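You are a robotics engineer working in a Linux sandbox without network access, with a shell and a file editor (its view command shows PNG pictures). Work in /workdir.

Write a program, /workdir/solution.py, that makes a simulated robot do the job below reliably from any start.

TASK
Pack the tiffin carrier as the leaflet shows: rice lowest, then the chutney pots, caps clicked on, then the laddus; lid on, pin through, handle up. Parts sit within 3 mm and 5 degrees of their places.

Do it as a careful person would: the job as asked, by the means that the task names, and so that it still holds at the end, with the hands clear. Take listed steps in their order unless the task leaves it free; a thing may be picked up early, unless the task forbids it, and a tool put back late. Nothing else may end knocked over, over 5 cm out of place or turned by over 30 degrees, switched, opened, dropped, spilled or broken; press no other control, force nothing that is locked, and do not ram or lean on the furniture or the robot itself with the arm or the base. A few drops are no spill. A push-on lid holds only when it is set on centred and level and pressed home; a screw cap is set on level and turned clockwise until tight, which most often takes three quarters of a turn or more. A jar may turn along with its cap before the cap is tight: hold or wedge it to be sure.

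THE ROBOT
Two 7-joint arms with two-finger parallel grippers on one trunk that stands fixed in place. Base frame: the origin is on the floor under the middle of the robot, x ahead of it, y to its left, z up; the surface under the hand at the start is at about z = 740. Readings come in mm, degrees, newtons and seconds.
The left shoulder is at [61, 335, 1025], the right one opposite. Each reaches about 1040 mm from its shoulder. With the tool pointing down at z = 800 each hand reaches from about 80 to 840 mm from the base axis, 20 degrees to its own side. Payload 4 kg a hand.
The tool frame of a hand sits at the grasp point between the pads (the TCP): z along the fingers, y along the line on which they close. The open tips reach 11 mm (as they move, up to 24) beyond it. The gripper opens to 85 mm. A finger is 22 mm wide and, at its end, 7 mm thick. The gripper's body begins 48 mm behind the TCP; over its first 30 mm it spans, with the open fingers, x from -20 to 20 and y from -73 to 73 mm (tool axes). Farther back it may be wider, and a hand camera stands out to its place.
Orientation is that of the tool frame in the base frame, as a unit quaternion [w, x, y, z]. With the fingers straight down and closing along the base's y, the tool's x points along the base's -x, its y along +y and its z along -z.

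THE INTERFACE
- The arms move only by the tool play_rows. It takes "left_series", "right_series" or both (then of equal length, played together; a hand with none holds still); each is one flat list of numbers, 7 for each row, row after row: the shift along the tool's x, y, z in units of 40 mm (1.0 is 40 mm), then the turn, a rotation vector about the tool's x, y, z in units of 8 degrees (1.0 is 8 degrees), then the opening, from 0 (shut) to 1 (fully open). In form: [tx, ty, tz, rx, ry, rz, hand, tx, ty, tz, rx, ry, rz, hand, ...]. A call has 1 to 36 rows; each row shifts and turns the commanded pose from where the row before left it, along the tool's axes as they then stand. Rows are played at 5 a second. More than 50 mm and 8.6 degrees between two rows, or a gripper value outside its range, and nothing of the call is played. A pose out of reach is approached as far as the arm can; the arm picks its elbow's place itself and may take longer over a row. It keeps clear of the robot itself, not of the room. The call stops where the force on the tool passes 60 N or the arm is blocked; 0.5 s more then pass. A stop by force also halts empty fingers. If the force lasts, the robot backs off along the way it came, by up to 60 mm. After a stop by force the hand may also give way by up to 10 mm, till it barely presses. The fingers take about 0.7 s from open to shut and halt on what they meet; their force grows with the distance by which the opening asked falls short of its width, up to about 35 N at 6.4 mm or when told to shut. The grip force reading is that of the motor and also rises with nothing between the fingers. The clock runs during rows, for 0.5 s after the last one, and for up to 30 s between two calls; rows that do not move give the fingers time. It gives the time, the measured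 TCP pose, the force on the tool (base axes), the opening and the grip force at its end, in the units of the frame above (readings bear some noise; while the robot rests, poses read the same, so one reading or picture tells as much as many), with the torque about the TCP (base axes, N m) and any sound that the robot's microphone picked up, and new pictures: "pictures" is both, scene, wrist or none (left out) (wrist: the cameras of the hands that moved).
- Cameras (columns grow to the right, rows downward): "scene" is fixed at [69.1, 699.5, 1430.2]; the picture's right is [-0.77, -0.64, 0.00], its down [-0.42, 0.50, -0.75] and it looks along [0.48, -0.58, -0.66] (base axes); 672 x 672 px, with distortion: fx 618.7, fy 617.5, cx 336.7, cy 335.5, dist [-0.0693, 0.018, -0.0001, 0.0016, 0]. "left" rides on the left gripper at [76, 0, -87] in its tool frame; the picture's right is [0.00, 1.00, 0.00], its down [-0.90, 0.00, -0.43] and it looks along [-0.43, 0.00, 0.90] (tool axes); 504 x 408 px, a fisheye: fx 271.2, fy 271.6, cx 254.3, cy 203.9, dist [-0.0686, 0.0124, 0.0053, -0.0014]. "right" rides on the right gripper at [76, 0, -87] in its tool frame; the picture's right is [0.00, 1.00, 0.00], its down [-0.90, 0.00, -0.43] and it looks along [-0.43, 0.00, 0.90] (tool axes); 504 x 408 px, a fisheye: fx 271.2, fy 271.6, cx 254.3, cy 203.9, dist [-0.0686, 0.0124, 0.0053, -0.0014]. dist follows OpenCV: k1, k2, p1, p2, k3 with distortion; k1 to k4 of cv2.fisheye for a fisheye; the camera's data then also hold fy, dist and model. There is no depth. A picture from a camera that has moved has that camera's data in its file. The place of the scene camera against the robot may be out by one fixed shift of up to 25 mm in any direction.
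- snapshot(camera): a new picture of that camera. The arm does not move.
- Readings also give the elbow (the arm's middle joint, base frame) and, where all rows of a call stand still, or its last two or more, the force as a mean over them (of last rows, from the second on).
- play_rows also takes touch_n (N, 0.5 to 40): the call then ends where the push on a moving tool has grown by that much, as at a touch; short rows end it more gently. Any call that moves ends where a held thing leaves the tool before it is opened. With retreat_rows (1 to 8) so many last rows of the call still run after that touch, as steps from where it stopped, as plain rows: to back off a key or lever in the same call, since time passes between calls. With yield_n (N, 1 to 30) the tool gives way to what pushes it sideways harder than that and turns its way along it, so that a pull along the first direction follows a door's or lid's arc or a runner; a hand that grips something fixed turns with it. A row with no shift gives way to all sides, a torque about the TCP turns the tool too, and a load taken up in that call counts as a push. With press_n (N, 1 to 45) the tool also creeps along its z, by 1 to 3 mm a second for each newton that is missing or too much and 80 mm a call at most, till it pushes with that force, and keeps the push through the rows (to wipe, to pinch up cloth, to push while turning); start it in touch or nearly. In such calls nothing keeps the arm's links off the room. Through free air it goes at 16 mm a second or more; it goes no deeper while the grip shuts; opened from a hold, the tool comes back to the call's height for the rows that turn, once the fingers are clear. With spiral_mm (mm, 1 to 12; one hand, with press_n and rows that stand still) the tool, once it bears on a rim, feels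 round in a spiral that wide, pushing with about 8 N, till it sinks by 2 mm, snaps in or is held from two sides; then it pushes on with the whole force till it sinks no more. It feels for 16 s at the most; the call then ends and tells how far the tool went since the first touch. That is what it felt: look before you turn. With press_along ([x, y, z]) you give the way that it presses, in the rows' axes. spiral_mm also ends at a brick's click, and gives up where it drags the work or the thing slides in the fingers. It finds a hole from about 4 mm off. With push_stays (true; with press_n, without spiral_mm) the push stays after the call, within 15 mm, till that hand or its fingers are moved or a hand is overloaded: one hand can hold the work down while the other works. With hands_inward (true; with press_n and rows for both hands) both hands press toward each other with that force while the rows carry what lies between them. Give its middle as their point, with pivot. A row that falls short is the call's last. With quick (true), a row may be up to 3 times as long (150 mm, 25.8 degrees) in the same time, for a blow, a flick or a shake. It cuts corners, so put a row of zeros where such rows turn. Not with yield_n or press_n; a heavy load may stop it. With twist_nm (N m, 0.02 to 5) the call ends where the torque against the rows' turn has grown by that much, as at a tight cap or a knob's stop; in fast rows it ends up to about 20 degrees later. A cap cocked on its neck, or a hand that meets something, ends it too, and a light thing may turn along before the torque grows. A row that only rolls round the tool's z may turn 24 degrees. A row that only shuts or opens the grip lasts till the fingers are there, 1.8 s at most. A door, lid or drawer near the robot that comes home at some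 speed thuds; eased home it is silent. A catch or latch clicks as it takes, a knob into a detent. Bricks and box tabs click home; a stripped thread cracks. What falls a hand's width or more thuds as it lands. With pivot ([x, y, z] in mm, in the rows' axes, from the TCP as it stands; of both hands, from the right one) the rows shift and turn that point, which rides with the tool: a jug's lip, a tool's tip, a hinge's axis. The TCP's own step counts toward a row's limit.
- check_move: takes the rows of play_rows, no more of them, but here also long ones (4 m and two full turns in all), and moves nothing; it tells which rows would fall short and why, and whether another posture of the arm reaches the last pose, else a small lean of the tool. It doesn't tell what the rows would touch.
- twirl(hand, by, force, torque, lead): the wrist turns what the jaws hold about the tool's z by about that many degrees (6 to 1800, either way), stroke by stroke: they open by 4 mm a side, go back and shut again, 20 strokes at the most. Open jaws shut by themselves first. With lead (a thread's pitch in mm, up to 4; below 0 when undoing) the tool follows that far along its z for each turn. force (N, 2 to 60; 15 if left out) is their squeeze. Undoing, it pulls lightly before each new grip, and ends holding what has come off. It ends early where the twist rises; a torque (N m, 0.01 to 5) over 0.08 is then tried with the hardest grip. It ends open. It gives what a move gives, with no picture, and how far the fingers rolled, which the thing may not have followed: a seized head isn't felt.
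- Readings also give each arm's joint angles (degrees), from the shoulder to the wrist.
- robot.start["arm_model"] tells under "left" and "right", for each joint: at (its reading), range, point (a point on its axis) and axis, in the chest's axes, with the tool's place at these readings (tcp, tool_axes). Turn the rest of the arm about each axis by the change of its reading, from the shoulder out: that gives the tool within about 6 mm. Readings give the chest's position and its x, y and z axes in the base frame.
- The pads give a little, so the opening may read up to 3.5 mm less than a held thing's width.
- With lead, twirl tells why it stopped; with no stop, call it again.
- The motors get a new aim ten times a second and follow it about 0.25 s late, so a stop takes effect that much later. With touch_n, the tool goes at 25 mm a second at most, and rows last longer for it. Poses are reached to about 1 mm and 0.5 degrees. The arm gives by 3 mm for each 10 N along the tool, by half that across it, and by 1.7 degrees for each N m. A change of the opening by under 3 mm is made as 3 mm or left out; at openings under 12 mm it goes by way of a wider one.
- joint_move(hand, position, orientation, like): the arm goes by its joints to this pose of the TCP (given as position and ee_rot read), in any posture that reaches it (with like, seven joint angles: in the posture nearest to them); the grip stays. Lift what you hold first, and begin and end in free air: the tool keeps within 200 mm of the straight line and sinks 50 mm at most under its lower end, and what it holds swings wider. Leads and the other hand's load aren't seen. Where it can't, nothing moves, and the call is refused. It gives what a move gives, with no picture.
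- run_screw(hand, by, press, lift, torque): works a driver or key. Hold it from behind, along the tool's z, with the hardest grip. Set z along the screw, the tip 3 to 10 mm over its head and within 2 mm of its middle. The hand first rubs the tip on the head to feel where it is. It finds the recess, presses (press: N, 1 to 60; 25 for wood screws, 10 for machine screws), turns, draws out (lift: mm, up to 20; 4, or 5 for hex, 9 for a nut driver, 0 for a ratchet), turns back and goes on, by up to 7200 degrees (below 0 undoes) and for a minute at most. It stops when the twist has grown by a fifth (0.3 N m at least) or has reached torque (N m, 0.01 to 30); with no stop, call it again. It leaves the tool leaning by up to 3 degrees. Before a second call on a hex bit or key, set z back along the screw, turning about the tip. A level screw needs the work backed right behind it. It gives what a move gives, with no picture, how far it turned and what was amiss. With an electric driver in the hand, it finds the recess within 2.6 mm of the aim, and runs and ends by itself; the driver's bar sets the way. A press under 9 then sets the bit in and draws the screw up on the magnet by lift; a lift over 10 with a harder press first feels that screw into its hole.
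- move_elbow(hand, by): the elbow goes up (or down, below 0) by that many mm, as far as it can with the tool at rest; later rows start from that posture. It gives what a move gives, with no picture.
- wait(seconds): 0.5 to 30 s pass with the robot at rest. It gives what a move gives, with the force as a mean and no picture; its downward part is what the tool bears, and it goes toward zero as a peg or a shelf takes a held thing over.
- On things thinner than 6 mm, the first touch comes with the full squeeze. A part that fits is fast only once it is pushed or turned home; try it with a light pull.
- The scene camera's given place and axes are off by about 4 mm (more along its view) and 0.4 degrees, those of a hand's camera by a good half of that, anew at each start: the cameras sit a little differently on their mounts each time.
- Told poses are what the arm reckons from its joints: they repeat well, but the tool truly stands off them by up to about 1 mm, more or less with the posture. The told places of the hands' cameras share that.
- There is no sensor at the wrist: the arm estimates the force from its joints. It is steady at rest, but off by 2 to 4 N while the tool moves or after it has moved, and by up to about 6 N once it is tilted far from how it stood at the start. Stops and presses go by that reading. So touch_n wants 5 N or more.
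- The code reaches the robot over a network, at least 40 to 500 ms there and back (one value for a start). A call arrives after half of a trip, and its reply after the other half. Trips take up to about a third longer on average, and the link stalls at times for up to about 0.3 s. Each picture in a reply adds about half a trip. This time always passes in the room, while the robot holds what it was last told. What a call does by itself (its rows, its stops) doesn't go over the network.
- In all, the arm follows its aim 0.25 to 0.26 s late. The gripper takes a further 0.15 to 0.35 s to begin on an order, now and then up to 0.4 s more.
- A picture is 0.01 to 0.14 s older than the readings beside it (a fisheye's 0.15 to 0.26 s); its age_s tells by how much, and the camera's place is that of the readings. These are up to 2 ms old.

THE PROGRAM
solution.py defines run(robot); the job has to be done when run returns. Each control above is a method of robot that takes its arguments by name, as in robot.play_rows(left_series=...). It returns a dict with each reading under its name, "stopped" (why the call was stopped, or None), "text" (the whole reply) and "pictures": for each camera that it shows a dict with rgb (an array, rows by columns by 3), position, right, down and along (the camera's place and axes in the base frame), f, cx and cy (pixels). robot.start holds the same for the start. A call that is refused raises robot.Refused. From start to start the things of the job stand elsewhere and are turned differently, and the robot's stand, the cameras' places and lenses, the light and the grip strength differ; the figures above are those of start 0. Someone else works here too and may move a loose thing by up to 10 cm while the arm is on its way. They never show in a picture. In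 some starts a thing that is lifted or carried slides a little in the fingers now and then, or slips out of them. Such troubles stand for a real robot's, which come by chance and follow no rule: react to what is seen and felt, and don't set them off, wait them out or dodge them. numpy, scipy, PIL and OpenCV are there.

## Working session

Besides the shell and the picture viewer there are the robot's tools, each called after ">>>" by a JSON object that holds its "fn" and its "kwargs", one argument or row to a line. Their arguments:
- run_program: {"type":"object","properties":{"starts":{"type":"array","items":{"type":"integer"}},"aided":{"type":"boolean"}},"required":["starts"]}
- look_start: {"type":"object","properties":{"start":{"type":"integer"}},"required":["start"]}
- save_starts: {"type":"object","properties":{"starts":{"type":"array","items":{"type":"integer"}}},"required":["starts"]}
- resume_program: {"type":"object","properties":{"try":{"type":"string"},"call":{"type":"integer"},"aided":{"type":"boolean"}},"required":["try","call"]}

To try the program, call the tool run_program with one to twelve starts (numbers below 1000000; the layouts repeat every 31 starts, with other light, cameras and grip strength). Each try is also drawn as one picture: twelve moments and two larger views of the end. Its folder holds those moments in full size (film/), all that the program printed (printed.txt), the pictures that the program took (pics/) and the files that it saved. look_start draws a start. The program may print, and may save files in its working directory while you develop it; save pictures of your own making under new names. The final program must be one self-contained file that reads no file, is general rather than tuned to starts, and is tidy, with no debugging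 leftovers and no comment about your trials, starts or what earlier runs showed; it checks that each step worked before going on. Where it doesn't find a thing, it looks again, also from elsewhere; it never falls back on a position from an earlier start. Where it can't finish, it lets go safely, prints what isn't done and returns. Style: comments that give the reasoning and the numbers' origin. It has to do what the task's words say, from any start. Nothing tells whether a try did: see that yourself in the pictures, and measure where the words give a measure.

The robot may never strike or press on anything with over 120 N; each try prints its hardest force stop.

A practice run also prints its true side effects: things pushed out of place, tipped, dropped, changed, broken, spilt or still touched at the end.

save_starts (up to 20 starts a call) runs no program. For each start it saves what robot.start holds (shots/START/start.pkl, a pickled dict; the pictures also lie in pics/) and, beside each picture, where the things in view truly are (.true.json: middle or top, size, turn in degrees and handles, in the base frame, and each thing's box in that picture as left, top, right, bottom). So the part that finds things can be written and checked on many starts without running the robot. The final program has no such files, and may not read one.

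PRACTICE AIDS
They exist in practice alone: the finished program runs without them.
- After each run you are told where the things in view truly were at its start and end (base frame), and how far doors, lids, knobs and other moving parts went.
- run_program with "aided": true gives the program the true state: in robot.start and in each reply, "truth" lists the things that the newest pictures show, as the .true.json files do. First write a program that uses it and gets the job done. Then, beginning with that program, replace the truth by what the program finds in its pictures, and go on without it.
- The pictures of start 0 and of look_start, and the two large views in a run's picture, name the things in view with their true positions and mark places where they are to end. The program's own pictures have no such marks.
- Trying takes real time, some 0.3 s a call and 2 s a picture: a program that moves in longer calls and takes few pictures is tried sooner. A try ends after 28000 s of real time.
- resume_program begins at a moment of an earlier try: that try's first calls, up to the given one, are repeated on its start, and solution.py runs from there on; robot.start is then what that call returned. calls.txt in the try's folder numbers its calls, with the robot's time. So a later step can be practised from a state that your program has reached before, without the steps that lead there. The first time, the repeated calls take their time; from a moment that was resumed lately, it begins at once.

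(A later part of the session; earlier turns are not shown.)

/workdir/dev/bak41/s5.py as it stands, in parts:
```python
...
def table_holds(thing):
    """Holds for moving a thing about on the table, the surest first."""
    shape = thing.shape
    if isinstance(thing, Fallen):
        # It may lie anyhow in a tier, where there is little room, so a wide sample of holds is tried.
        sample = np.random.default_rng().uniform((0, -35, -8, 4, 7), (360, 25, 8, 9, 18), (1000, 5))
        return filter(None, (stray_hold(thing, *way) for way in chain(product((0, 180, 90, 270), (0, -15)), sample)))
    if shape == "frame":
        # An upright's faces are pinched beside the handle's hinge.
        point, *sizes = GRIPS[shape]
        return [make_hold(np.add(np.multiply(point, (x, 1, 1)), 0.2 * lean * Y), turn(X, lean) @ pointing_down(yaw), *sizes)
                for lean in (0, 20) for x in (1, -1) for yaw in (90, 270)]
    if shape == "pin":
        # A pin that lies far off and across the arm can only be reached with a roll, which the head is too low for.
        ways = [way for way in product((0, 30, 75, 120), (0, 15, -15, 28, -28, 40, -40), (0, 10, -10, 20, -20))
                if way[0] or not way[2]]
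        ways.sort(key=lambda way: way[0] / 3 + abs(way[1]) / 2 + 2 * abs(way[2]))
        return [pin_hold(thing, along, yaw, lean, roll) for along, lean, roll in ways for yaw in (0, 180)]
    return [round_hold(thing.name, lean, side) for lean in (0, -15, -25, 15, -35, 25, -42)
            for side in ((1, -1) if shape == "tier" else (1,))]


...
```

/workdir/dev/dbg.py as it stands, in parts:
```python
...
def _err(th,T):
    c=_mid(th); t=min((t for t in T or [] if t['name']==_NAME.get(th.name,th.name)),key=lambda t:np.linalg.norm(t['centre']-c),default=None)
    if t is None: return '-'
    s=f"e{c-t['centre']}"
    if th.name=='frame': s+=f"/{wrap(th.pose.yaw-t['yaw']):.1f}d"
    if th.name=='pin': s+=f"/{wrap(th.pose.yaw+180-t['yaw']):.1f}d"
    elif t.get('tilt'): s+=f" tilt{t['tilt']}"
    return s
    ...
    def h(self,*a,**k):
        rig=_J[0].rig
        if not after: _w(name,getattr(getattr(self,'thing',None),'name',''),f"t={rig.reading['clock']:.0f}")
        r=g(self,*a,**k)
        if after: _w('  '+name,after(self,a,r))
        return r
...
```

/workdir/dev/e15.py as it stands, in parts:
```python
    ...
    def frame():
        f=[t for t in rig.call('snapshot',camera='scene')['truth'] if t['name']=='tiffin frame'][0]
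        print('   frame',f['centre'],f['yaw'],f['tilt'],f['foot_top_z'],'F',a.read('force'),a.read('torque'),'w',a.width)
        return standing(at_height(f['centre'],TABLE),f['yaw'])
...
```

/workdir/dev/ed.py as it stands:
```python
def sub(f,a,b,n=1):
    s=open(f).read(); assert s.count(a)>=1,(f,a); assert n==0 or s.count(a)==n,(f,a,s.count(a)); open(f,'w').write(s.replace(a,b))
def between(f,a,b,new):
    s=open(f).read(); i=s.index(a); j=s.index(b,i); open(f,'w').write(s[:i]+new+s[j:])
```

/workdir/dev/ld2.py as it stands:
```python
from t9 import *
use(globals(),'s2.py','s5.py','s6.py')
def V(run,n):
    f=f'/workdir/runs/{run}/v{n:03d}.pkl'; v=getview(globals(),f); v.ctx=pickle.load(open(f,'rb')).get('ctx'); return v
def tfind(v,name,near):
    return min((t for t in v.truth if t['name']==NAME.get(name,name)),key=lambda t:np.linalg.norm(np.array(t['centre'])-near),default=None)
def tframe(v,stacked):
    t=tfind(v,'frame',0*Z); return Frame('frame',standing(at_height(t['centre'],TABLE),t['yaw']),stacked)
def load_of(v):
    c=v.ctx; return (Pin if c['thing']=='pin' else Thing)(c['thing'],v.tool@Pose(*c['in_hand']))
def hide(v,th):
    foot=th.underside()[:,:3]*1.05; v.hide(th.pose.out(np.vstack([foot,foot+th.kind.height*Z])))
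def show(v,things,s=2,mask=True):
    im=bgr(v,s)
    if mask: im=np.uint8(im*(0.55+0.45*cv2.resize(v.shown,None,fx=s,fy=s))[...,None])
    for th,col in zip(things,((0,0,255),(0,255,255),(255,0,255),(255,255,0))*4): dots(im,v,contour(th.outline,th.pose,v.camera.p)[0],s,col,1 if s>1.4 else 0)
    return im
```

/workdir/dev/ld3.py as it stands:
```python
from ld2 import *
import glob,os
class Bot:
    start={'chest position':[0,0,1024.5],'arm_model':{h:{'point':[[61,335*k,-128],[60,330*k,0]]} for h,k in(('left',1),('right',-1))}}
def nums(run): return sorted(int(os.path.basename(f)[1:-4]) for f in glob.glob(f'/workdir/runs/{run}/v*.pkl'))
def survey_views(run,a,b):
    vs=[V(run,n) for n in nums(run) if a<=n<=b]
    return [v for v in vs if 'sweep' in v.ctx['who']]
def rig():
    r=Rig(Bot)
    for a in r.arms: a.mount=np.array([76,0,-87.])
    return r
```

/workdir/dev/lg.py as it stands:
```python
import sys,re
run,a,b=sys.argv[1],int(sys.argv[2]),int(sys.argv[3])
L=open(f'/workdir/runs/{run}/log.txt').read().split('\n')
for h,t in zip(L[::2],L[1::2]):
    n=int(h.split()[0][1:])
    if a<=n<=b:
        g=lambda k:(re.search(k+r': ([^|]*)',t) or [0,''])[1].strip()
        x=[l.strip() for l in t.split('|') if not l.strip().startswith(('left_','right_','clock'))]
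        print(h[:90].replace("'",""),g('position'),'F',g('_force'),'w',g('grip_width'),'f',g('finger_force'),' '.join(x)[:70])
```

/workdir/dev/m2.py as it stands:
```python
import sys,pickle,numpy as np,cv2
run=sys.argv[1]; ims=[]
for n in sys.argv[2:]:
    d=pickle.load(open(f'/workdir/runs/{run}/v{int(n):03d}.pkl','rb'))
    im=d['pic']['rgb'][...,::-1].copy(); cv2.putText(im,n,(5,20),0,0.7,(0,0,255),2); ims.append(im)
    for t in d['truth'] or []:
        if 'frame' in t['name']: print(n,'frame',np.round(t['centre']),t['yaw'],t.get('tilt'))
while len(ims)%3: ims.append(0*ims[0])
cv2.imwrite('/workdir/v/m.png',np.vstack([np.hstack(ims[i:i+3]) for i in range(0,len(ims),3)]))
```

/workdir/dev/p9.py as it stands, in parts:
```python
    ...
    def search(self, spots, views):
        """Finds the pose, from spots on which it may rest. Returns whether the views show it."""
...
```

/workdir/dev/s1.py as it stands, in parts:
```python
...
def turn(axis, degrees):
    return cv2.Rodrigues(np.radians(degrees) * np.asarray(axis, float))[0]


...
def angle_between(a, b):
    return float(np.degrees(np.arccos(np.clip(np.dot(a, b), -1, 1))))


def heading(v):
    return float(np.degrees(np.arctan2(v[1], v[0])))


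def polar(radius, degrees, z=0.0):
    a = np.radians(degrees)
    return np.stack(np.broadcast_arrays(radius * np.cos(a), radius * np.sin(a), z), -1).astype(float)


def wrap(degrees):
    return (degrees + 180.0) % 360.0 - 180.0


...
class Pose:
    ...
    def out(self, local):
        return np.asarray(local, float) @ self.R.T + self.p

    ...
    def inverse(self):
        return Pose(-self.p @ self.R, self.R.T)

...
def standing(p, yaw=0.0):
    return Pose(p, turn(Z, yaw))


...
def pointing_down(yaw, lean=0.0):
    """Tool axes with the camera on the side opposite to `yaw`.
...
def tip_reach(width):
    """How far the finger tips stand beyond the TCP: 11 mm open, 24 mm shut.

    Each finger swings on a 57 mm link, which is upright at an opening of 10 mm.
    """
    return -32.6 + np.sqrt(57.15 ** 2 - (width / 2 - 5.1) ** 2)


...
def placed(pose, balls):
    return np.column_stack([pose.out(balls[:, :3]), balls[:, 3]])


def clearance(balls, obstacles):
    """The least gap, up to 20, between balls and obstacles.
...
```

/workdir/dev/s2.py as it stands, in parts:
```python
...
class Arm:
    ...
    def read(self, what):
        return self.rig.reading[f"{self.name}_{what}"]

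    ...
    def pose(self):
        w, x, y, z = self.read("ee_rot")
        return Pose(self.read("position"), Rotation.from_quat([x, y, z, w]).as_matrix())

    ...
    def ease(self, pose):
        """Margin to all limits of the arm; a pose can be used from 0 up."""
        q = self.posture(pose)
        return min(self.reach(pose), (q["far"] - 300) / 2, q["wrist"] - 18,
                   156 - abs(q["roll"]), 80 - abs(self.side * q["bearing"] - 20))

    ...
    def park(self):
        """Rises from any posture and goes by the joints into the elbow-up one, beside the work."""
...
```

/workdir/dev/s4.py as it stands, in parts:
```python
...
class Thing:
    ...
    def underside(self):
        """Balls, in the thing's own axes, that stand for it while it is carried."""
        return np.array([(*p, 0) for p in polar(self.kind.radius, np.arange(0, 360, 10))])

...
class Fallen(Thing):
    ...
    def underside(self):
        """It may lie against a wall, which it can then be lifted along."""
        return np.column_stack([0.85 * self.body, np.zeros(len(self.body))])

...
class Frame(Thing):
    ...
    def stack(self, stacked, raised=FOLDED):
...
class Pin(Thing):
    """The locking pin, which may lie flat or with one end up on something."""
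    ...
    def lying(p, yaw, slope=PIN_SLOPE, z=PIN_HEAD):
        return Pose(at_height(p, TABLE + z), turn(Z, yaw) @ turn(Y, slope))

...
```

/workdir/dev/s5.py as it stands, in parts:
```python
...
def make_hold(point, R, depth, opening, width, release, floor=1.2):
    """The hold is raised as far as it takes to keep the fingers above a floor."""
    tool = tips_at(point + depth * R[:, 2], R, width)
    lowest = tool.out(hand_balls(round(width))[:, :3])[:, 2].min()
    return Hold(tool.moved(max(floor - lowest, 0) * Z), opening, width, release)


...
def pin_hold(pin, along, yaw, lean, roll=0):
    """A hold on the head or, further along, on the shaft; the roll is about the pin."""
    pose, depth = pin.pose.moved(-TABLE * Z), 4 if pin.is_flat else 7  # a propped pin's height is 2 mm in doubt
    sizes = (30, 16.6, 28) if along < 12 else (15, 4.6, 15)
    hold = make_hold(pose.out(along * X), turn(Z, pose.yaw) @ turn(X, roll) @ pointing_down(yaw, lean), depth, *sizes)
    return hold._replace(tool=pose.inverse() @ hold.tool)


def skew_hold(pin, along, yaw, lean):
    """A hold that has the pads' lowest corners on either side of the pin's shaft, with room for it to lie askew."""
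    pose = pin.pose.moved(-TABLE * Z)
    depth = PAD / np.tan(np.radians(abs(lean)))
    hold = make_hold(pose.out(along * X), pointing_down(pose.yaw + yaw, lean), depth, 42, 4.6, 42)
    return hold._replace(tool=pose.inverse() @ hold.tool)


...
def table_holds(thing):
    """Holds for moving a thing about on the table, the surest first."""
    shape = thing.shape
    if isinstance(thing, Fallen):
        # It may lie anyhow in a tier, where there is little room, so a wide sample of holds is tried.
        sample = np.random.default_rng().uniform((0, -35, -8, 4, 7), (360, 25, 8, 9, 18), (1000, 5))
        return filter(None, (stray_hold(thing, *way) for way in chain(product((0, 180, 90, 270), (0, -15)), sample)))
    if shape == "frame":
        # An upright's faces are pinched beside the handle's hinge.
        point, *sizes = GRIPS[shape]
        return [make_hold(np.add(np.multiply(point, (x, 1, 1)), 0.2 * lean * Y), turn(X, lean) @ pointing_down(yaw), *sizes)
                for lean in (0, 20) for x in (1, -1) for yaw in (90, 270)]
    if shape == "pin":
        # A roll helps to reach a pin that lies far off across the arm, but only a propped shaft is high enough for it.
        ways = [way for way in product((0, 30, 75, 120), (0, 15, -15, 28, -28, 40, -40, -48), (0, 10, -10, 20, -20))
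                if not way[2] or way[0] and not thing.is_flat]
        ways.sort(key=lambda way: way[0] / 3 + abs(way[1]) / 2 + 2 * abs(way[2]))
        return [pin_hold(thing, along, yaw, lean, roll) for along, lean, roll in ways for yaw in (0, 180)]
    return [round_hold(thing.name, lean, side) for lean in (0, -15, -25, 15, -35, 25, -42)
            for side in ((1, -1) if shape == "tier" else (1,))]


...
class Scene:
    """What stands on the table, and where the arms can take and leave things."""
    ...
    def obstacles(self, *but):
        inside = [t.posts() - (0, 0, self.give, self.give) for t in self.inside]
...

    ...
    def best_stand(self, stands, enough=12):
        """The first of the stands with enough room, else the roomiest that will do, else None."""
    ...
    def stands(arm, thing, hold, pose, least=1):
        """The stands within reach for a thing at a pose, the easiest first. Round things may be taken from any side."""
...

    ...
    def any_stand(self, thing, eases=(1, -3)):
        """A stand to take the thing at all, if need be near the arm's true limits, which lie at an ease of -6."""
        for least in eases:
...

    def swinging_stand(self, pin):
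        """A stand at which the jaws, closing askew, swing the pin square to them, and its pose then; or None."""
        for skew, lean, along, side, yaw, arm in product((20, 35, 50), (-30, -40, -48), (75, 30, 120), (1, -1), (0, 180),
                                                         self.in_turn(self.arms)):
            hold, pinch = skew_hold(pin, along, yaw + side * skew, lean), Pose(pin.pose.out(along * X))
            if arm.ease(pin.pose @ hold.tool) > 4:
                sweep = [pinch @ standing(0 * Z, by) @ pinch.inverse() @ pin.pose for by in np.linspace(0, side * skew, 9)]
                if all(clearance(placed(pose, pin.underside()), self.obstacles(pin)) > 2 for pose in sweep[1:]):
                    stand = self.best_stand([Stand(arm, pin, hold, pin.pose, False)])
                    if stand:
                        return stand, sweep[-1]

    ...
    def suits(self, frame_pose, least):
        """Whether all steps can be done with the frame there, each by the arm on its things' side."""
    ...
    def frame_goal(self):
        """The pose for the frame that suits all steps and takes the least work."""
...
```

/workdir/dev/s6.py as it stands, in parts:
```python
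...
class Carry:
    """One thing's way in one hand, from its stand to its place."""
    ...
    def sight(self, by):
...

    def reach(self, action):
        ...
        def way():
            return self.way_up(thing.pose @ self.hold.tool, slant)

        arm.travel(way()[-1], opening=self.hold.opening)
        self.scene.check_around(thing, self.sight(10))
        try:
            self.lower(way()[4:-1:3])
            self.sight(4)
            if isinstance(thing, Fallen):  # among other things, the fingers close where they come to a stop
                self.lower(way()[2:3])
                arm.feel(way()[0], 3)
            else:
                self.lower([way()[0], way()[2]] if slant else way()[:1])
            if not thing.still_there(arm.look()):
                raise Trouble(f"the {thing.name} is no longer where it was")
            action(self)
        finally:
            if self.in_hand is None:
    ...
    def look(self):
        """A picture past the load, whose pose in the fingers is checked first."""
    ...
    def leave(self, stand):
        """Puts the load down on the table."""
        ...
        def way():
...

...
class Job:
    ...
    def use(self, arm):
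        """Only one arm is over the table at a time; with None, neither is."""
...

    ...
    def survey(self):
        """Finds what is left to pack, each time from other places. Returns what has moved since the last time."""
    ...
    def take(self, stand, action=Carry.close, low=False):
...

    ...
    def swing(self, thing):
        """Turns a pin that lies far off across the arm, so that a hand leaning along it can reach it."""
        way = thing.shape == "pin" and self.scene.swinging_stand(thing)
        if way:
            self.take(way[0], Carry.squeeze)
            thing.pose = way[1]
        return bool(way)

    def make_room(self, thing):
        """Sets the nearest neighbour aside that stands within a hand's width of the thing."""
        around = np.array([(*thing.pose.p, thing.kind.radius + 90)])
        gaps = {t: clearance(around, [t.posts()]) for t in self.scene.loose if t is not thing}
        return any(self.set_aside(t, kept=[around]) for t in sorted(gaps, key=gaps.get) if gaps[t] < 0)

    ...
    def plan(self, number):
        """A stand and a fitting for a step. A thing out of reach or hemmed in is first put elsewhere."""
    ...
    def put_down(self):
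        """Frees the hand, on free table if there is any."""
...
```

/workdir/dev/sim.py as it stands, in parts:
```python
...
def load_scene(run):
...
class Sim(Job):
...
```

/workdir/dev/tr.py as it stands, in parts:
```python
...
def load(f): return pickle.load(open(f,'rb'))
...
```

```bash
cd /workdir/dev; python3 lg.py 042_start30 61 65; python3 lg.py 042_start30 104 107; python3 lg.py 042_start30 149 152; python3 lg.py 042_start30 197 200; python3 lg.py 042_start30 240 243;  python3 lg.py 042_start61 61 64; python3 lg.py 042_start61 73 73; cat > t43.py <<'EOF'
from ld3 import *
for run,ns in(('042_start30',(62,105,150,162,186,198,241)),('042_start61',(62,114,159,183,195,238)),('042_start26',())):
  for n in ns:
    if n not in nums(run): print(n,'no view'); continue
    v=V(run,n); t=tfind(v,'pin',0*Z); c=np.array(t['centre']); d=polar(1,t['yaw']+180); head=c-91.5*d
    cs=v.tool.out(np.array([[11,0,tip_reach(4.6)],[-11,0,tip_reach(4.6)]])); low=cs[cs[:,2].argmin()]
    al=(low-head)@d; print(run,n,f"lean {angle_between(v.tool.R[:,2],-Z):.0f} corner z {low[2]-740:.1f} along {al:.0f} aside {(low-head)@np.cross(Z,d):.1f} shaft z {8.3-al*0.027:.1f} skew {wrap(heading(v.tool.R[:,1])-90-heading(d)):.0f}")
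EOF
python3 t43.py; python3 m2.py 042_start30 62 105 198 >/dev/null
```

```text
#61 play_rows {right_series: 15, touch_n: 6} [874.5, -189.8, 765.0] F [-0.8, 1.5, 0.7] w 42.4 f 0.1 
#62 snapshot {camera: right}  F  w  f  taken
#63 play_rows {right_series: 3} [877.4, -190.4, 773.4] F [0.0, 1.5, 8.8] w 0.0 f 32.9 
#64 play_rows {right_series: 3} [877.4, -190.3, 772.9] F [-0.5, 1.3, 0.7] w 41.6 f 0.1 
#65 play_rows {right_series: 15} [856.0, -191.9, 1041.9] F [0.0, 1.6, -0.9] w 41.6 f 0.1 
#104 play_rows {right_series: 15, touch_n: 6} [887.6, -187.9, 767.3] F [-1.3, 0.6, 2.0] w 42.4 f 0.1 
#105 snapshot {camera: right}  F  w  f  taken
#106 play_rows {right_series: 3} [889.0, -187.8, 774.1] F [-2.4, 1.6, 6.6] w 0.0 f 32.9 
#107 play_rows {right_series: 3} [889.1, -187.6, 773.8] F [-1.0, 0.4, 0.3] w 41.6 f 0.1 
#149 play_rows {right_series: 15, touch_n: 6} [877.7, -230.7, 767.1] F [-2.0, 0.9, 1.9] w 42.1 f 0.0 
#150 snapshot {camera: right}  F  w  f  taken
#151 play_rows {right_series: 3} [878.2, -230.7, 769.2] F [-1.5, 1.0, 4.4] w 6.0 f 41.0 
#152 play_rows {right_series: 3} [878.4, -230.7, 767.4] F [-1.4, -0.1, 1.6] w 42.1 f 0.2 
#197 play_rows {right_series: 16, touch_n: 6} [544.4, -527.7, 768.1] F [-1.5, 0.8, 1.4] w 42.1 f 0.0 
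#198 snapshot {camera: right}  F  w  f  taken
#199 play_rows {right_series: 3} [546.2, -528.3, 773.8] F [-2.1, -0.3, 9.2] w 0.0 f 33.3 
#200 play_rows {right_series: 3} [546.1, -528.5, 773.8] F [-0.3, -1.6, 1.7] w 42.1 f 0.1 
#240 play_rows {right_series: 15, touch_n: 6} [543.8, -534.7, 765.0] F [-1.7, 0.4, 2.3] w 42.4 f 0.1 
#241 snapshot {camera: right}  F  w  f  taken
#242 play_rows {right_series: 3} [545.4, -535.2, 771.2] F [-2.7, 0.7, 11.1] w 0.0 f 33.4 
#243 play_rows {right_series: 3} [545.2, -535.3, 770.8] F [-2.6, 1.3, 2.1] w 42.1 f 0.0 
#61 play_rows {right_series: 16, touch_n: 6} [875.2, -188.4, 764.3] F [1.4, -1.7, -1.9] w 42.5 f 0.1 
#62 snapshot {camera: right}  F  w  f  taken
#63 play_rows {right_series: 3} [877.0, -188.2, 769.4] F [1.3, -0.7, 1.2] w 5.9 f 42.1 
#64 play_rows {right_series: 3} [876.9, -188.3, 769.4] F [1.2, -0.7, -2.9] w 42.2 f 0.0 
#73 play_rows {right_series: 16, touch_n: 6} [873.3, -190.1, 773.9] F [0.8, -1.1, -0.5] w 14.8 f 0.1 right hand out of reach, approached as far as the arm can: row 13 (row
042_start30 62 lean 48 corner z 0.4 along 77 aside 0.4 shaft z 6.2 skew -36
042_start30 105 lean 40 corner z 1.4 along 77 aside -0.1 shaft z 6.2 skew -35
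042_start30 150 lean 40 corner z 1.2 along 121 aside 1.1 shaft z 5.0 skew -20
042_start30 162 lean 48 corner z 0.7 along 79 aside 1.6 shaft z 6.2 skew 0
042_start30 186 lean 40 corner z 0.8 along 30 aside 1.0 shaft z 7.5 skew 50
042_start30 198 lean 30 corner z 1.4 along 119 aside -0.4 shaft z 5.1 skew -35
042_start30 241 lean 48 corner z 0.5 along 120 aside 0.6 shaft z 5.0 skew -50
042_start61 62 lean 48 corner z -0.3 along 76 aside 1.3 shaft z 6.3 skew -36
042_start61 114 lean 30 corner z 2.0 along 120 aside 0.3 shaft z 5.1 skew -35
042_start61 159 lean 48 corner z 1.9 along 80 aside 0.8 shaft z 6.1 skew 0
042_start61 183 lean 40 corner z 2.3 along 30 aside 1.5 shaft z 7.5 skew 50
042_start61 195 lean 30 corner z 1.3 along 119 aside 1.0 shaft z 5.1 skew -36
042_start61 238 lean 48 corner z 2.0 along 120 aside 0.4 shaft z 5.1 skew -50
```

View /workdir/v/m.png

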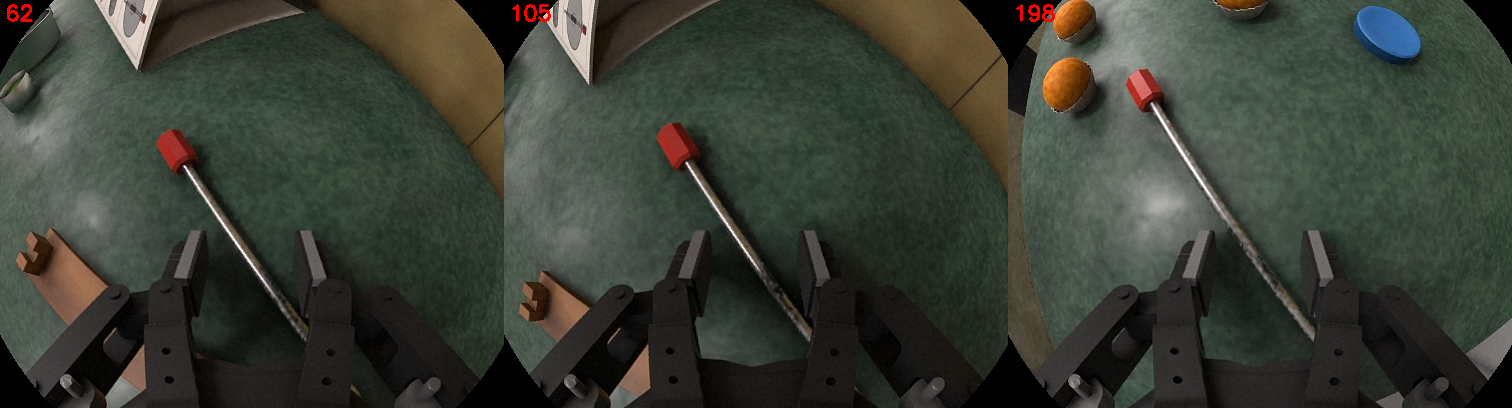

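```bash
cd /workdir/dev; cat > t44.py <<'EOF'
from ld3 import *
import re,sys
for run in sorted(glob.glob(f'/workdir/runs/{sys.argv[1]}_*')):
  run=os.path.basename(run); L=open(f'/workdir/runs/{run}/log.txt').read().split('\n'); T={int(h.split()[0][1:]):t for h,t in zip(L[::2],L[1::2])}
  for n in nums(run):
    d=pickle.load(open(f'/workdir/runs/{run}/v{n:03d}.pkl','rb'))
    if d['p'][2]>790 or d['w']<12 or d['ctx'].get('thing')!='pin' or d['ctx']['who'][-1]!='reach': continue
    v=V(run,n); t=tfind(v,'pin',0*Z)
    if not t: continue
    c=np.array(t['centre']); d=polar(1,t['yaw']+180); head=c-91.5*d
    cs=v.tool.out(np.array([[11,0,tip_reach(4.6)],[-11,0,tip_reach(4.6)]])); low=cs[cs[:,2].argmin()]; al=(low-head)@d
    g=lambda k:re.search(k+r': ([^|]*)',T[n+1])[1].strip()
    print(run[4:],n,f"lean {angle_between(v.tool.R[:,2],-Z):.0f} {'headside' if v.tool.R[:,2]@d>0 else 'tipside '} z {low[2]-740:.1f} along {al:.0f} skew {(wrap(heading(v.tool.R[:,1])-heading(d))%180-90):.0f} rise {eval(g('position'))[2]-v.tool.p[2]:.1f} w {g('grip_width')}")
EOF
python3 t44.py 042
```

```text
start26 59 lean 40 headside z 0.7 along 32 skew 19 rise 1.3 w 5.5
start26 73 lean 30 headside z 1.0 along 72 skew 19 rise 0.6 w 5.5
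start26 85 lean 30 headside z 0.7 along 29 skew 20 rise 1.5 w 5.5
start26 97 lean 30 headside z 1.0 along 73 skew -21 rise 1.9 w 5.5
start26 109 lean 30 headside z 1.1 along 72 skew 21 rise 2.6 w 5.5
start26 123 lean 40 headside z 1.1 along 31 skew -50 rise 3.8 w 6.0
start30 62 lean 48 tipside  z 0.4 along 77 skew -36 rise 8.4 w 0.0
start30 105 lean 40 tipside  z 1.4 along 77 skew -35 rise 6.8 w 0.0
start30 150 lean 40 tipside  z 1.2 along 121 skew -20 rise 2.1 w 6.0
start30 162 lean 48 tipside  z 0.7 along 79 skew 0 rise 0.4 w 6.0
start30 186 lean 40 tipside  z 0.8 along 30 skew 50 rise 1.2 w 6.0
start30 198 lean 30 tipside  z 1.4 along 119 skew -35 rise 5.7 w 0.0
start30 241 lean 48 tipside  z 0.5 along 120 skew -50 rise 6.2 w 0.0
start57 59 lean 40 headside z 1.3 along 30 skew 19 rise 1.2 w 5.5
start57 73 lean 30 headside z 1.4 along 74 skew 20 rise 2.6 w 5.5
start57 85 lean 30 headside z 2.2 along 29 skew 19 rise 0.6 w 5.5
start57 97 lean 30 headside z 1.0 along 74 skew -20 rise 3.2 w 6.0
start57 109 lean 30 headside z 1.7 along 74 skew 20 rise 2.7 w 5.5
start57 123 lean 40 headside z 1.0 along 31 skew -50 rise 3.9 w 5.5
start61 62 lean 48 tipside  z -0.3 along 76 skew -36 rise 5.1 w 5.9
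start61 114 lean 30 tipside  z 2.0 along 120 skew -35 rise 5.2 w 0.0
start61 159 lean 48 tipside  z 1.9 along 80 skew 0 rise -0.2 w 5.9
start61 183 lean 40 tipside  z 2.3 along 30 skew 50 rise 1.1 w 5.5
start61 195 lean 30 tipside  z 1.3 along 119 skew -36 rise 5.5 w 0.0
start61 238 lean 48 tipside  z 2.0 along 120 skew -50 rise 5.0 w 0.0
```

```bash
cd /workdir/dev; cat > p26.py <<'EOF'
from ed import *
between('s5.py','''        for skew, lean, along, side, yaw, arm in product((20, 35, 50)''','''            hold, pinch = skew_hold(''','''        # Far askew, the pads ride up over the shaft, except close behind the head, where it is highest.
        ways = ((20, 33), (20, 75), (35, 33), (50, 33))
        for (skew, along), lean, side, yaw, arm in product(ways, (-28, -40, -48), (1, -1), (0, 180), self.arms):
''')
sub('s5.py','''product((0, 30, 75, 120), (0, 15, -15''','''product((0, 36, 75, 120), (0, 15, -15''')
between('s6.py','''        way = thing.shape == "pin" and self.scene.swinging_stand(thing)''','''    def make_room''','''        way = thing.shape == "pin" and not self.scene.any_stand(thing) and self.scene.swinging_stand(thing)
        if way:
            stand, swung = way
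            self.take(stand, Carry.squeeze)
            thing.pose = swung
            self.carry.sight(14)
        return bool(way)

''')
EOF
python3 p26.py && bash mk2.sh s1.py s2.py s3.py s4.py s5.py s6.py && python3 lint.py; (python3 t42.py 865 881 920 > /tmp/a0.txt 2>&1 &  python3 t42.py 850 895 950 980 > /tmp/a1.txt 2>&1; wait); tail -3 /tmp/a0.txt; tail -4 /tmp/a1.txt
```

```text
undefined set()
unused {'_'}
self attrs set()
lines 2371 long []
865 . . -114:FAIL -84:s50T -54:T? . . . 66:T 96:s35T 126:FAIL .
881 . -144:T -114:T -84:s50T -54:s20T . . . 66:T 96:s50T 126:FAIL .
920 . -144:T -114:s20T -84:FAIL -54:s35T -24:T . 36:T 66:s20T 96:s50T 126:FAIL 156:T
850 . . . -84:FAIL -54:FAIL . . . . 96:s35T 126:FAIL .
895 . -144:T -114:s20T -84:FAIL -54:T . . 36:T 66:T? 96:s50T 126:s20T .
950 -174:T -144:T -114:FAIL -84:FAIL -54:s35T -24:T 6:T 36:T 66:s20T 96:FAIL 126:FAIL 156:T
980 -174:T -144:T -114:FAIL -84:FAIL -54:s35T -24:T 6:T 36:T 66:s35T 96:FAIL 126:FAIL 156:T
```

```bash
cd /workdir/dev; cat > p27.py <<'EOF'
from ed import *
sub('s5.py','''        # Far askew, the pads ride up over the shaft, except close behind the head, where it is highest.
        ways = ((20, 33), (20, 75), (35, 33), (50, 33))
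''','''        # Far askew, the pads tend to ride up over the shaft, except close behind the head, where it is highest.
        ways = ((20, 33), (20, 75), (35, 33), (50, 33), (35, 75))
''')
EOF
python3 p27.py; cat > e24.py <<'EOF'
# far pin: only plan the pin's step
def run(robot):
    j=Job(robot)
    for arm in j.arms: arm.park()
    for k in range(5):
        try:
            j.put_down(); j.survey(); sc=j.scene
            if not sc.suits(sc.frame.pose,1.5): sc.goal=sc.frame_goal()
            st,f=j.plan(14); print('planned',st.pose.p); break
        except Trouble as e: print(e); j.setbacks+=1
    j.use(None)
EOF
bash mk2.sh s1.py s2.py s3.py s4.py s5.py s6.py dbg.py e24.py
```

```text
(no output)
```

>>> {"fn": "run_program", "kwargs": {
  "starts": [30,61,92,123,57],
  "aided": true
}}

```text
start 30: the program ran to its end; ended at 534 s after 189 calls; force stops 0; side effects: none; picture: runs/043_start30/film.png
truly, at the start (base frame, mm): tiffin frame middle [568.0, 50.0, 843.0], turned -90.0 degrees; rice tier middle [474.0, 219.0, 767.0], turned -93.0 degrees; tiffin tier middle [710.0, 234.0, 767.0], turned -74.0 degrees; tiffin tier middle [675.0, 419.0, 767.0], turned -81.0 degrees; chutney pot middle [724.0, 101.0, 755.0], turned 77.0 degrees; chutney pot middle [458.0, -127.0, 755.0], turned 19.0 degrees; chutney pot middle [554.0, -161.0, 755.0], turned 129.0 degrees; laddu middle [435.0, -310.0, 759.0], turned 40.0 degrees; laddu middle [443.0, -388.0, 759.0], turned -52.0 degrees; laddu middle [672.0, -251.0, 759.0], turned 60.0 degrees; laddu middle [573.0, -355.0, 759.0], turned -87.0 degrees; tiffin lid middle [449.0, 407.0, 755.0], turned -141.0 degrees; locking pin middle [881.0, -195.0, 746.0], turned 96.0 degrees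; blue pot cap middle [443.0, 62.0, 745.0], turned -142.0 degrees; blue pot cap middle [531.0, -262.0, 745.0], turned -144.0 degrees; blue pot cap middle [672.0, -397.0, 745.0], turned 127.0 degrees
truly, at the end (base frame, mm): tiffin frame middle [568.0, 50.0, 843.0], turned -90.0 degrees; rice tier middle [474.0, 219.0, 767.0], turned -93.0 degrees; tiffin tier middle [710.0, 234.0, 767.0], turned -74.0 degrees; tiffin tier middle [675.0, 419.0, 767.0], turned -81.0 degrees; chutney pot middle [724.0, 101.0, 755.0], turned 77.0 degrees; chutney pot middle [458.0, -127.0, 755.0], turned 19.0 degrees; chutney pot middle [554.0, -161.0, 755.0], turned 129.0 degrees; laddu middle [435.0, -310.0, 759.0], turned 40.0 degrees; laddu middle [443.0, -388.0, 759.0], turned -52.0 degrees; laddu middle [672.0, -251.0, 759.0], turned 60.0 degrees; laddu middle [573.0, -355.0, 759.0], turned -87.0 degrees; tiffin lid middle [449.0, 407.0, 755.0], turned -141.0 degrees; locking pin middle [882.0, -194.0, 746.0], turned 85.0 degrees; blue pot cap middle [443.0, 62.0, 745.0], turned -142.0 degrees; blue pot cap middle [531.0, -262.0, 745.0], turned -144.0 degrees; blue pot cap middle [672.0, -397.0, 745.0], turned 127.0 degrees
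the fingers missed the pin
the pin can't be brought to its place
the pin can't be brought to its place
the pin can't be brought to its place
the pin can't be brought to its place

start 61: the program ran to its end; ended at 480 s after 179 calls; force stops 0; side effects: none; picture: runs/043_start61/film.png
truly, at the start (base frame, mm): tiffin frame middle [568.0, 50.0, 843.0], turned -90.0 degrees; rice tier middle [474.0, 219.0, 767.0], turned -93.0 degrees; tiffin tier middle [710.0, 234.0, 767.0], turned -74.0 degrees; tiffin tier middle [675.0, 419.0, 767.0], turned -81.0 degrees; chutney pot middle [724.0, 101.0, 755.0], turned 77.0 degrees; chutney pot middle [458.0, -127.0, 755.0], turned 19.0 degrees; chutney pot middle [554.0, -161.0, 755.0], turned 129.0 degrees; laddu middle [435.0, -310.0, 759.0], turned 40.0 degrees; laddu middle [443.0, -388.0, 759.0], turned -52.0 degrees; laddu middle [672.0, -251.0, 759.0], turned 60.0 degrees; laddu middle [573.0, -355.0, 759.0], turned -87.0 degrees; tiffin lid middle [449.0, 407.0, 755.0], turned -141.0 degrees; locking pin middle [881.0, -195.0, 746.0], turned 96.0 degrees; blue pot cap middle [443.0, 62.0, 745.0], turned -142.0 degrees; blue pot cap middle [531.0, -262.0, 745.0], turned -144.0 degrees; blue pot cap middle [672.0, -397.0, 745.0], turned 127.0 degrees
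truly, at the end (base frame, mm): tiffin frame middle [568.0, 50.0, 843.0], turned -90.0 degrees; rice tier middle [474.0, 219.0, 767.0], turned -93.0 degrees; tiffin tier middle [710.0, 234.0, 767.0], turned -74.0 degrees; tiffin tier middle [675.0, 419.0, 767.0], turned -81.0 degrees; chutney pot middle [724.0, 101.0, 755.0], turned 77.0 degrees; chutney pot middle [458.0, -127.0, 755.0], turned 19.0 degrees; chutney pot middle [554.0, -161.0, 755.0], turned 129.0 degrees; laddu middle [435.0, -310.0, 759.0], turned 40.0 degrees; laddu middle [443.0, -388.0, 759.0], turned -52.0 degrees; laddu middle [672.0, -251.0, 759.0], turned 60.0 degrees; laddu middle [573.0, -355.0, 759.0], turned -87.0 degrees; tiffin lid middle [449.0, 407.0, 755.0], turned -141.0 degrees; locking pin middle [479.0, -495.0, 746.0], turned 59.0 degrees; blue pot cap middle [443.0, 62.0, 745.0], turned -142.0 degrees; blue pot cap middle [531.0, -262.0, 745.0], turned -144.0 degrees; blue pot cap middle [672.0, -397.0, 745.0], turned 127.0 degrees
the fingers missed the pin
the fingers missed the pin
planned [ 525.  -415.   748.3]

start 92: the program ran to its end; ended at 285 s after 91 calls; force stops 0; side effects: none; picture: runs/043_start92/film.png
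truly, at the start (base frame, mm): tiffin frame middle [568.0, 50.0, 843.0], turned -90.0 degrees; rice tier middle [474.0, 219.0, 767.0], turned -93.0 degrees; tiffin tier middle [710.0, 234.0, 767.0], turned -74.0 degrees; tiffin tier middle [675.0, 419.0, 767.0], turned -81.0 degrees; chutney pot middle [724.0, 101.0, 755.0], turned 77.0 degrees; chutney pot middle [458.0, -127.0, 755.0], turned 19.0 degrees; chutney pot middle [554.0, -161.0, 755.0], turned 129.0 degrees; laddu middle [435.0, -310.0, 759.0], turned 40.0 degrees; laddu middle [443.0, -388.0, 759.0], turned -52.0 degrees; laddu middle [672.0, -251.0, 759.0], turned 60.0 degrees; laddu middle [573.0, -355.0, 759.0], turned -87.0 degrees; tiffin lid middle [449.0, 407.0, 755.0], turned -141.0 degrees; locking pin middle [881.0, -195.0, 746.0], turned 96.0 degrees; blue pot cap middle [443.0, 62.0, 745.0], turned -142.0 degrees; blue pot cap middle [531.0, -262.0, 745.0], turned -144.0 degrees; blue pot cap middle [672.0, -397.0, 745.0], turned 127.0 degrees
truly, at the end (base frame, mm): tiffin frame middle [568.0, 50.0, 843.0], turned -90.0 degrees; rice tier middle [474.0, 219.0, 767.0], turned -93.0 degrees; tiffin tier middle [710.0, 234.0, 767.0], turned -74.0 degrees; tiffin tier middle [675.0, 419.0, 767.0], turned -81.0 degrees; chutney pot middle [724.0, 101.0, 755.0], turned 77.0 degrees; chutney pot middle [458.0, -127.0, 755.0], turned 19.0 degrees; chutney pot middle [554.0, -161.0, 755.0], turned 129.0 degrees; laddu middle [435.0, -310.0, 759.0], turned 40.0 degrees; laddu middle [443.0, -388.0, 759.0], turned -52.0 degrees; laddu middle [672.0, -251.0, 759.0], turned 60.0 degrees; laddu middle [573.0, -355.0, 759.0], turned -87.0 degrees; tiffin lid middle [449.0, 407.0, 755.0], turned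 -141.0 degrees; locking pin middle [571.0, -493.0, 746.0], turned 120.0 degrees; blue pot cap middle [443.0, 62.0, 745.0], turned -142.0 degrees; blue pot cap middle [531.0, -262.0, 745.0], turned -144.0 degrees; blue pot cap middle [672.0, -397.0, 745.0], turned 127.0 degrees
planned [ 525.  -415.   748.3]

start 123: the program ran to its end; ended at 503 s after 166 calls; force stops 0; side effects: none; picture: runs/043_start123/film.png
truly, at the start (base frame, mm): tiffin frame middle [568.0, 50.0, 843.0], turned -90.0 degrees; rice tier middle [474.0, 219.0, 767.0], turned -93.0 degrees; tiffin tier middle [710.0, 234.0, 767.0], turned -74.0 degrees; tiffin tier middle [675.0, 419.0, 767.0], turned -81.0 degrees; chutney pot middle [724.0, 101.0, 755.0], turned 77.0 degrees; chutney pot middle [458.0, -127.0, 755.0], turned 19.0 degrees; chutney pot middle [554.0, -161.0, 755.0], turned 129.0 degrees; laddu middle [435.0, -310.0, 759.0], turned 40.0 degrees; laddu middle [443.0, -388.0, 759.0], turned -52.0 degrees; laddu middle [672.0, -251.0, 759.0], turned 60.0 degrees; laddu middle [573.0, -355.0, 759.0], turned -87.0 degrees; tiffin lid middle [449.0, 407.0, 755.0], turned -141.0 degrees; locking pin middle [881.0, -195.0, 746.0], turned 96.0 degrees; blue pot cap middle [443.0, 62.0, 745.0], turned -142.0 degrees; blue pot cap middle [531.0, -262.0, 745.0], turned -144.0 degrees; blue pot cap middle [672.0, -397.0, 745.0], turned 127.0 degrees
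truly, at the end (base frame, mm): tiffin frame middle [568.0, 50.0, 843.0], turned -90.0 degrees; rice tier middle [474.0, 219.0, 767.0], turned -93.0 degrees; tiffin tier middle [710.0, 234.0, 767.0], turned -74.0 degrees; tiffin tier middle [675.0, 419.0, 767.0], turned -81.0 degrees; chutney pot middle [724.0, 101.0, 755.0], turned 77.0 degrees; chutney pot middle [458.0, -127.0, 755.0], turned 19.0 degrees; chutney pot middle [554.0, -161.0, 755.0], turned 129.0 degrees; laddu middle [435.0, -310.0, 759.0], turned 40.0 degrees; laddu middle [443.0, -388.0, 759.0], turned -52.0 degrees; laddu middle [672.0, -251.0, 759.0], turned 60.0 degrees; laddu middle [573.0, -355.0, 759.0], turned -87.0 degrees; tiffin lid middle [449.0, 407.0, 755.0], turned -141.0 degrees; locking pin middle [501.0, -515.0, 746.0], turned 60.0 degrees; blue pot cap middle [443.0, 62.0, 745.0], turned -142.0 degrees; blue pot cap middle [531.0, -262.0, 745.0], turned -144.0 degrees; blue pot cap middle [672.0, -397.0, 745.0], turned 127.0 degrees
truly, parts that move: tiffin handle turns from -100 (shut) to 0 (open) degrees: -100 at the start, -100 to -100 on the way, -100 at the end
the fingers missed the pin
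the pin can't be brought to its place
planned [ 546.  -436.   748.3]

start 57: the program ran to its end; ended at 275 s after 77 calls; force stops 0; side effects: none; picture: runs/043_start57/film.png
truly, at the start (base frame, mm): tiffin frame middle [558.0, -83.0, 843.0], turned 127.0 degrees; rice tier middle [485.0, 143.0, 767.0], turned -87.0 degrees; tiffin tier middle [655.0, 136.0, 767.0], turned -87.0 degrees; tiffin tier middle [658.0, 345.0, 767.0], turned -67.0 degrees; chutney pot middle [711.0, -399.0, 755.0], turned 153.0 degrees; chutney pot middle [598.0, -577.0, 755.0], turned 111.0 degrees; chutney pot middle [406.0, -397.0, 755.0], turned -39.0 degrees; laddu middle [599.0, -251.0, 759.0], turned 43.0 degrees; laddu middle [756.0, -22.0, 759.0], turned 33.0 degrees; laddu middle [565.0, -388.0, 759.0], turned -89.0 degrees; laddu middle [452.0, -275.0, 759.0], turned 121.0 degrees; tiffin lid middle [467.0, 330.0, 755.0], turned -89.0 degrees; locking pin middle [850.0, -175.0, 746.0], turned 113.0 degrees; blue pot cap middle [403.0, -133.0, 745.0], turned -102.0 degrees; blue pot cap middle [525.0, -282.0, 745.0], turned 83.0 degrees; blue pot cap middle [510.0, -498.0, 745.0], turned 151.0 degrees
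truly, at the end (base frame, mm): tiffin frame middle [558.0, -83.0, 843.0], turned 127.0 degrees; rice tier middle [485.0, 143.0, 767.0], turned -87.0 degrees; tiffin tier middle [655.0, 136.0, 767.0], turned -87.0 degrees; tiffin tier middle [658.0, 345.0, 767.0], turned -67.0 degrees; chutney pot middle [711.0, -399.0, 755.0], turned 153.0 degrees; chutney pot middle [598.0, -577.0, 755.0], turned 111.0 degrees; chutney pot middle [406.0, -397.0, 755.0], turned -39.0 degrees; laddu middle [599.0, -251.0, 759.0], turned 43.0 degrees; laddu middle [756.0, -22.0, 759.0], turned 33.0 degrees; laddu middle [565.0, -388.0, 759.0], turned -89.0 degrees; laddu middle [452.0, -275.0, 759.0], turned 121.0 degrees; tiffin lid middle [467.0, 330.0, 755.0], turned -89.0 degrees; locking pin middle [910.0, -80.0, 746.0], turned 180.0 degrees; blue pot cap middle [403.0, -133.0, 745.0], turned -102.0 degrees; blue pot cap middle [525.0, -282.0, 745.0], turned 83.0 degrees; blue pot cap middle [510.0, -498.0, 745.0], turned 151.0 degrees
planned [819.  -79.  748.3]
```

```bash
cd /workdir/dev; python3 t44.py 043; grep -h -E "take|TROUBLE" ../runs/043_start57/dev.txt | cut -c1-150; python3 - <<'EOF'
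import json,glob,numpy as np
for s in range(31):
    T={}
    for f in glob.glob(f'/workdir/shots/{s}/**/*.true.json',recursive=True):
        d=json.load(open(f)); d=d if isinstance(d,list) else d.get('things',d)
        for t in d:
            if t['name'] in('locking pin','pin rest'): T[t['name']]=t
    p=T.get('locking pin'); r=T.get('pin rest')
    if p:
        c=np.array(p['centre'][:2])-(61,-335); b=np.degrees(np.arctan2(c[1],c[0]))
        print(s,int(np.hypot(*c)),'off radial',int(abs((p['yaw']-b+90)%180-90)),'z',round(p['centre'][2]),end=' | ')
EOF
```

```text
start123 62 lean 48 tipside  z 0.7 along 77 skew -35 rise 7.3 w 0.0
start123 137 lean 40 tipside  z 0.4 along 77 skew -35 rise 5.0 w 5.6
start123 149 lean 48 tipside  z 1.5 along 80 skew 0 rise 0.2 w 5.6
start30 62 lean 48 tipside  z 0.9 along 77 skew -36 rise 7.4 w 0.0
start57 59 lean 40 headside z 0.6 along -6 skew -0 rise 0.3 w 16.3
start61 63 lean 48 tipside  z 0.5 along 77 skew -35 rise 8.0 w 0.0
start61 106 lean 40 tipside  z 1.2 along 75 skew -35 rise 7.4 w 0.0
start61 151 lean 48 tipside  z 1.6 along 75 skew -19 rise 3.9 w 5.5
start61 163 lean 48 tipside  z 1.3 along 80 skew 1 rise 0.4 w 5.9
start92 62 lean 48 tipside  z 1.1 along 75 skew -35 rise 3.6 w 6.1
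start92 74 lean 48 tipside  z 1.4 along 43 skew 1 rise 0.3 w 6.1
#51 take pin  left [815.4 -90.3] lean40  t=189 real=170
0 775 off radial 20 z 746 | 1 686 off radial 40 z 746 | 2 771 off radial 63 z 746 | 3 495 off radial 81 z 746 | 4 775 off radial 11 z 746 | 5 669 off radial 89 z 746 | 6 709 off radial 66 z 746 | 7 515 off radial 0 z 746 | 8 406 off radial 72 z 746 | 9 790 off radial 62 z 746 | 10 679 off radial 7 z 750 | 11 746 off radial 67 z 746 | 12 579 off radial 23 z 746 | 13 833 off radial 44 z 754 | 14 468 off radial 69 z 746 | 15 629 off radial 78 z 751 | 16 798 off radial 29 z 746 | 17 785 off radial 69 z 746 | 18 677 off radial 0 z 751 | 19 483 off radial 11 z 746 | 20 651 off radial 34 z 746 | 21 872 off radial 61 z 746 | 22 736 off radial 13 z 757 | 23 725 off radial 34 z 746 | 24 789 off radial 41 z 746 | 25 474 off radial 78 z 762 | 26 805 off radial 78 z 746 | 27 725 off radial 80 z 746 | 28 683 off radial 0 z 746 | 29 704 off radial 39 z 746 | 30 831 off radial 86 z 746 | 
```

```bash
cd /workdir/dev; cp bak41/s5.py bak41/s6.py .; cat > p28.py <<'EOF'
from ed import *
between('s5.py','''    sizes = (30, 16.6, 28) if along < 12''','''    return hold._replace(tool=pose.inverse() @ hold.tool)''','''    sizes = (30, 16.6, 28) if along < 12 else (15, 4.6, 15)
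    R = turn(Z, pose.yaw) @ turn(X, roll) @ pointing_down(yaw, lean)
    # A rolled hand only gets past the shaft's middle if its lower finger bears on the table.
    hold = make_hold(pose.out(along * X), R, depth, *sizes, floor=-1 if roll else 1.2)
''')
between('s5.py','''        # A pin that lies far off and across the arm can only be reached with a roll''','''        ways.sort(key=lambda way: way[0] / 3''','''        # A pin that lies far off and across the arm can only be reached with a roll. The head is too thick for any,
        # and the shaft gets lower towards the tip; these limits leave the tips 2 mm past its middle.
        most = {0: 0, 36: 35, 75: 25, 120: 15}
        ways = [way for way in product(most, (0, 15, -15, 28, -28, 40, -40, -48), range(-35, 40, 5))
                if abs(way[2]) <= most[way[0]]]
''')
sub('s6.py','''            if isinstance(thing, Fallen):  # among other things, the fingers close where they come to a stop
''','''            # Among other things, or rolled so that one of them meets the table, the fingers close where they stop.
            if isinstance(thing, Fallen) or abs(way()[0].R[2, 1]) > 0.05:
''')
EOF
python3 p28.py && bash mk2.sh s1.py s2.py s3.py s4.py s5.py s6.py && python3 lint.py; cat > t42.py <<'EOF'
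# coverage of far pins
from sim import *
m,th,hands=load_scene('027_start30')
j=Sim(Bot); j.arms=[a for a in j.arms if a.name in hands]
pin=[t for t in th if t.shape=='pin'][0]; fr=[t for t in th if t.shape=='frame'][0]
def desc(st):
    T=st.hold.tool; R=(st.pose@T).R
    return f"{st.arm.name[0]}a{T.out(tip_reach(4.6)*Z)[0]:.0f}r{np.degrees(np.arcsin(abs(R[2,1]))):.0f}l{np.degrees(np.arcsin(abs(T.R[0,2]))):.0f}"+('?' if st.arm.ease(st.pose@T)<1 else '')
t0=time.time(); sc=Scene(m,th,j.arms,0,[]); print('as is',desc(sc.any_stand(pin)),round(time.time()-t0,1))
fr.pose=standing(np.array([600,5,740.]),-79); fr.stack(4)
sc=Scene(m,[fr,pin],j.arms,0,[])
for x in map(int,sys.argv[1:]):
    out=[]; tm=0
    for yaw in range(-174,180,30):
        pin.pose=Pin.lying(np.array([x,-200,0.])-polar(91,yaw),yaw)
        if clearance(placed(pin.pose,pin.underside()),sc.obstacles(pin))<0: continue
        t0=time.time(); st=sc.any_stand(pin); tm=max(tm,time.time()-t0); out.append(f'{yaw}:{desc(st) if st else "FAIL"}')
    print(x,' '.join(out),f'{tm:.1f}s',flush=True)
EOF
(python3 t42.py 865 881 920 > /tmp/a0.txt 2>&1 &  python3 t42.py 850 895 950 980 > /tmp/a1.txt 2>&1; wait); cat /tmp/a0.txt; tail -4 /tmp/a1.txt
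```

```text
undefined set()
unused {'_'}
self attrs set()
lines 2344 long []
as is ra36r25l1 0.1
865 -114:ra33r5l46 -84:ra36r20l1 -54:ra77r10l30 66:ra2r0l30 96:ra36r20l1 126:ra33r10l38 0.3s
881 -144:ra-3r0l46 -114:ra33r10l38 -84:ra36r25l1 -54:ra38r10l30 66:ra3r0l42 96:ra36r20l1 126:ra33r15l39 0.1s
920 -144:ra33r0l46 -114:ra33r20l39 -84:ra36r30l1 -54:ra37r20l16 -24:ra38r0l30 36:ra38r0l30 66:ra39r10l42 96:ra36r30l1 126:ra34r25l27 156:ra33r0l46 0.1s
850 -84:ra35r15l14 -54:FAIL 96:ra36r15l1 126:ra35r15l14 1.2s
895 -144:ra-3r0l46 -114:ra33r15l39 -84:ra36r25l1 -54:ra37r15l16 36:ra77r0l30 66:ra39r5l42 96:ra36r25l1 126:ra34r20l27 0.1s
950 -174:ra33r0l46 -144:ra72r0l46 -114:ra33r30l39 -84:ra36r35l1 -54:ra37r25l16 -24:ra2r0l30 6:ra38r0l30 36:ra2r0l30 66:ra38r20l29 96:ra36r35l1 126:ra34r35l27 156:ra72r0l46 0.1s
980 -174:ra72r5l46 -144:ra117r0l46 -114:ra33r35l39? -84:FAIL -54:ra38r30l29 -24:ra3r0l42 6:ra2r0l30 36:ra3r0l42 66:ra39r25l41 96:FAIL 126:FAIL 156:ra117r0l46 0.3s
```

```bash
cd /workdir/dev; cat > e25.py <<'EOF'
# far pin: plan the pin's step, then forced rolled picks at the limits
def run(robot):
    j=Job(robot)
    for arm in j.arms: arm.park()
    for k in range(4):
        try:
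            j.put_down(); j.survey(); sc=j.scene
            if not sc.suits(sc.frame.pose,1.5): sc.goal=sc.frame_goal()
            st,f=j.plan(14); print('planned',st.pose.p); break
        except Trouble as e: print(e); j.setbacks+=1
    for along,lean,roll in((36,0,35),(36,-40,30),(75,-28,25),(120,0,15),(36,-28,35)):
        try:
            sc=j.scene; pin=[t for t in sc.loose if t.shape=='pin'][0]
            holds=[pin_hold(pin,along,yaw,lean,s*roll) for yaw in(0,180) for s in(1,-1)]
            st=sc.best_stand(x for h in holds for a in j.arms for x in sc.stands(a,pin,h,pin.pose))
            if not st: print('none',along,lean,roll); continue
            j.take(st).leave(st); print('ok',along,lean,roll,_err(pin,j.active.look().truth))
        except Trouble as e: print(along,lean,roll,e); j.put_down(); j.survey()
    j.use(None)
EOF
bash mk2.sh s1.py s2.py s3.py s4.py s5.py s6.py dbg.py e25.py
```

```text
(no output)
```

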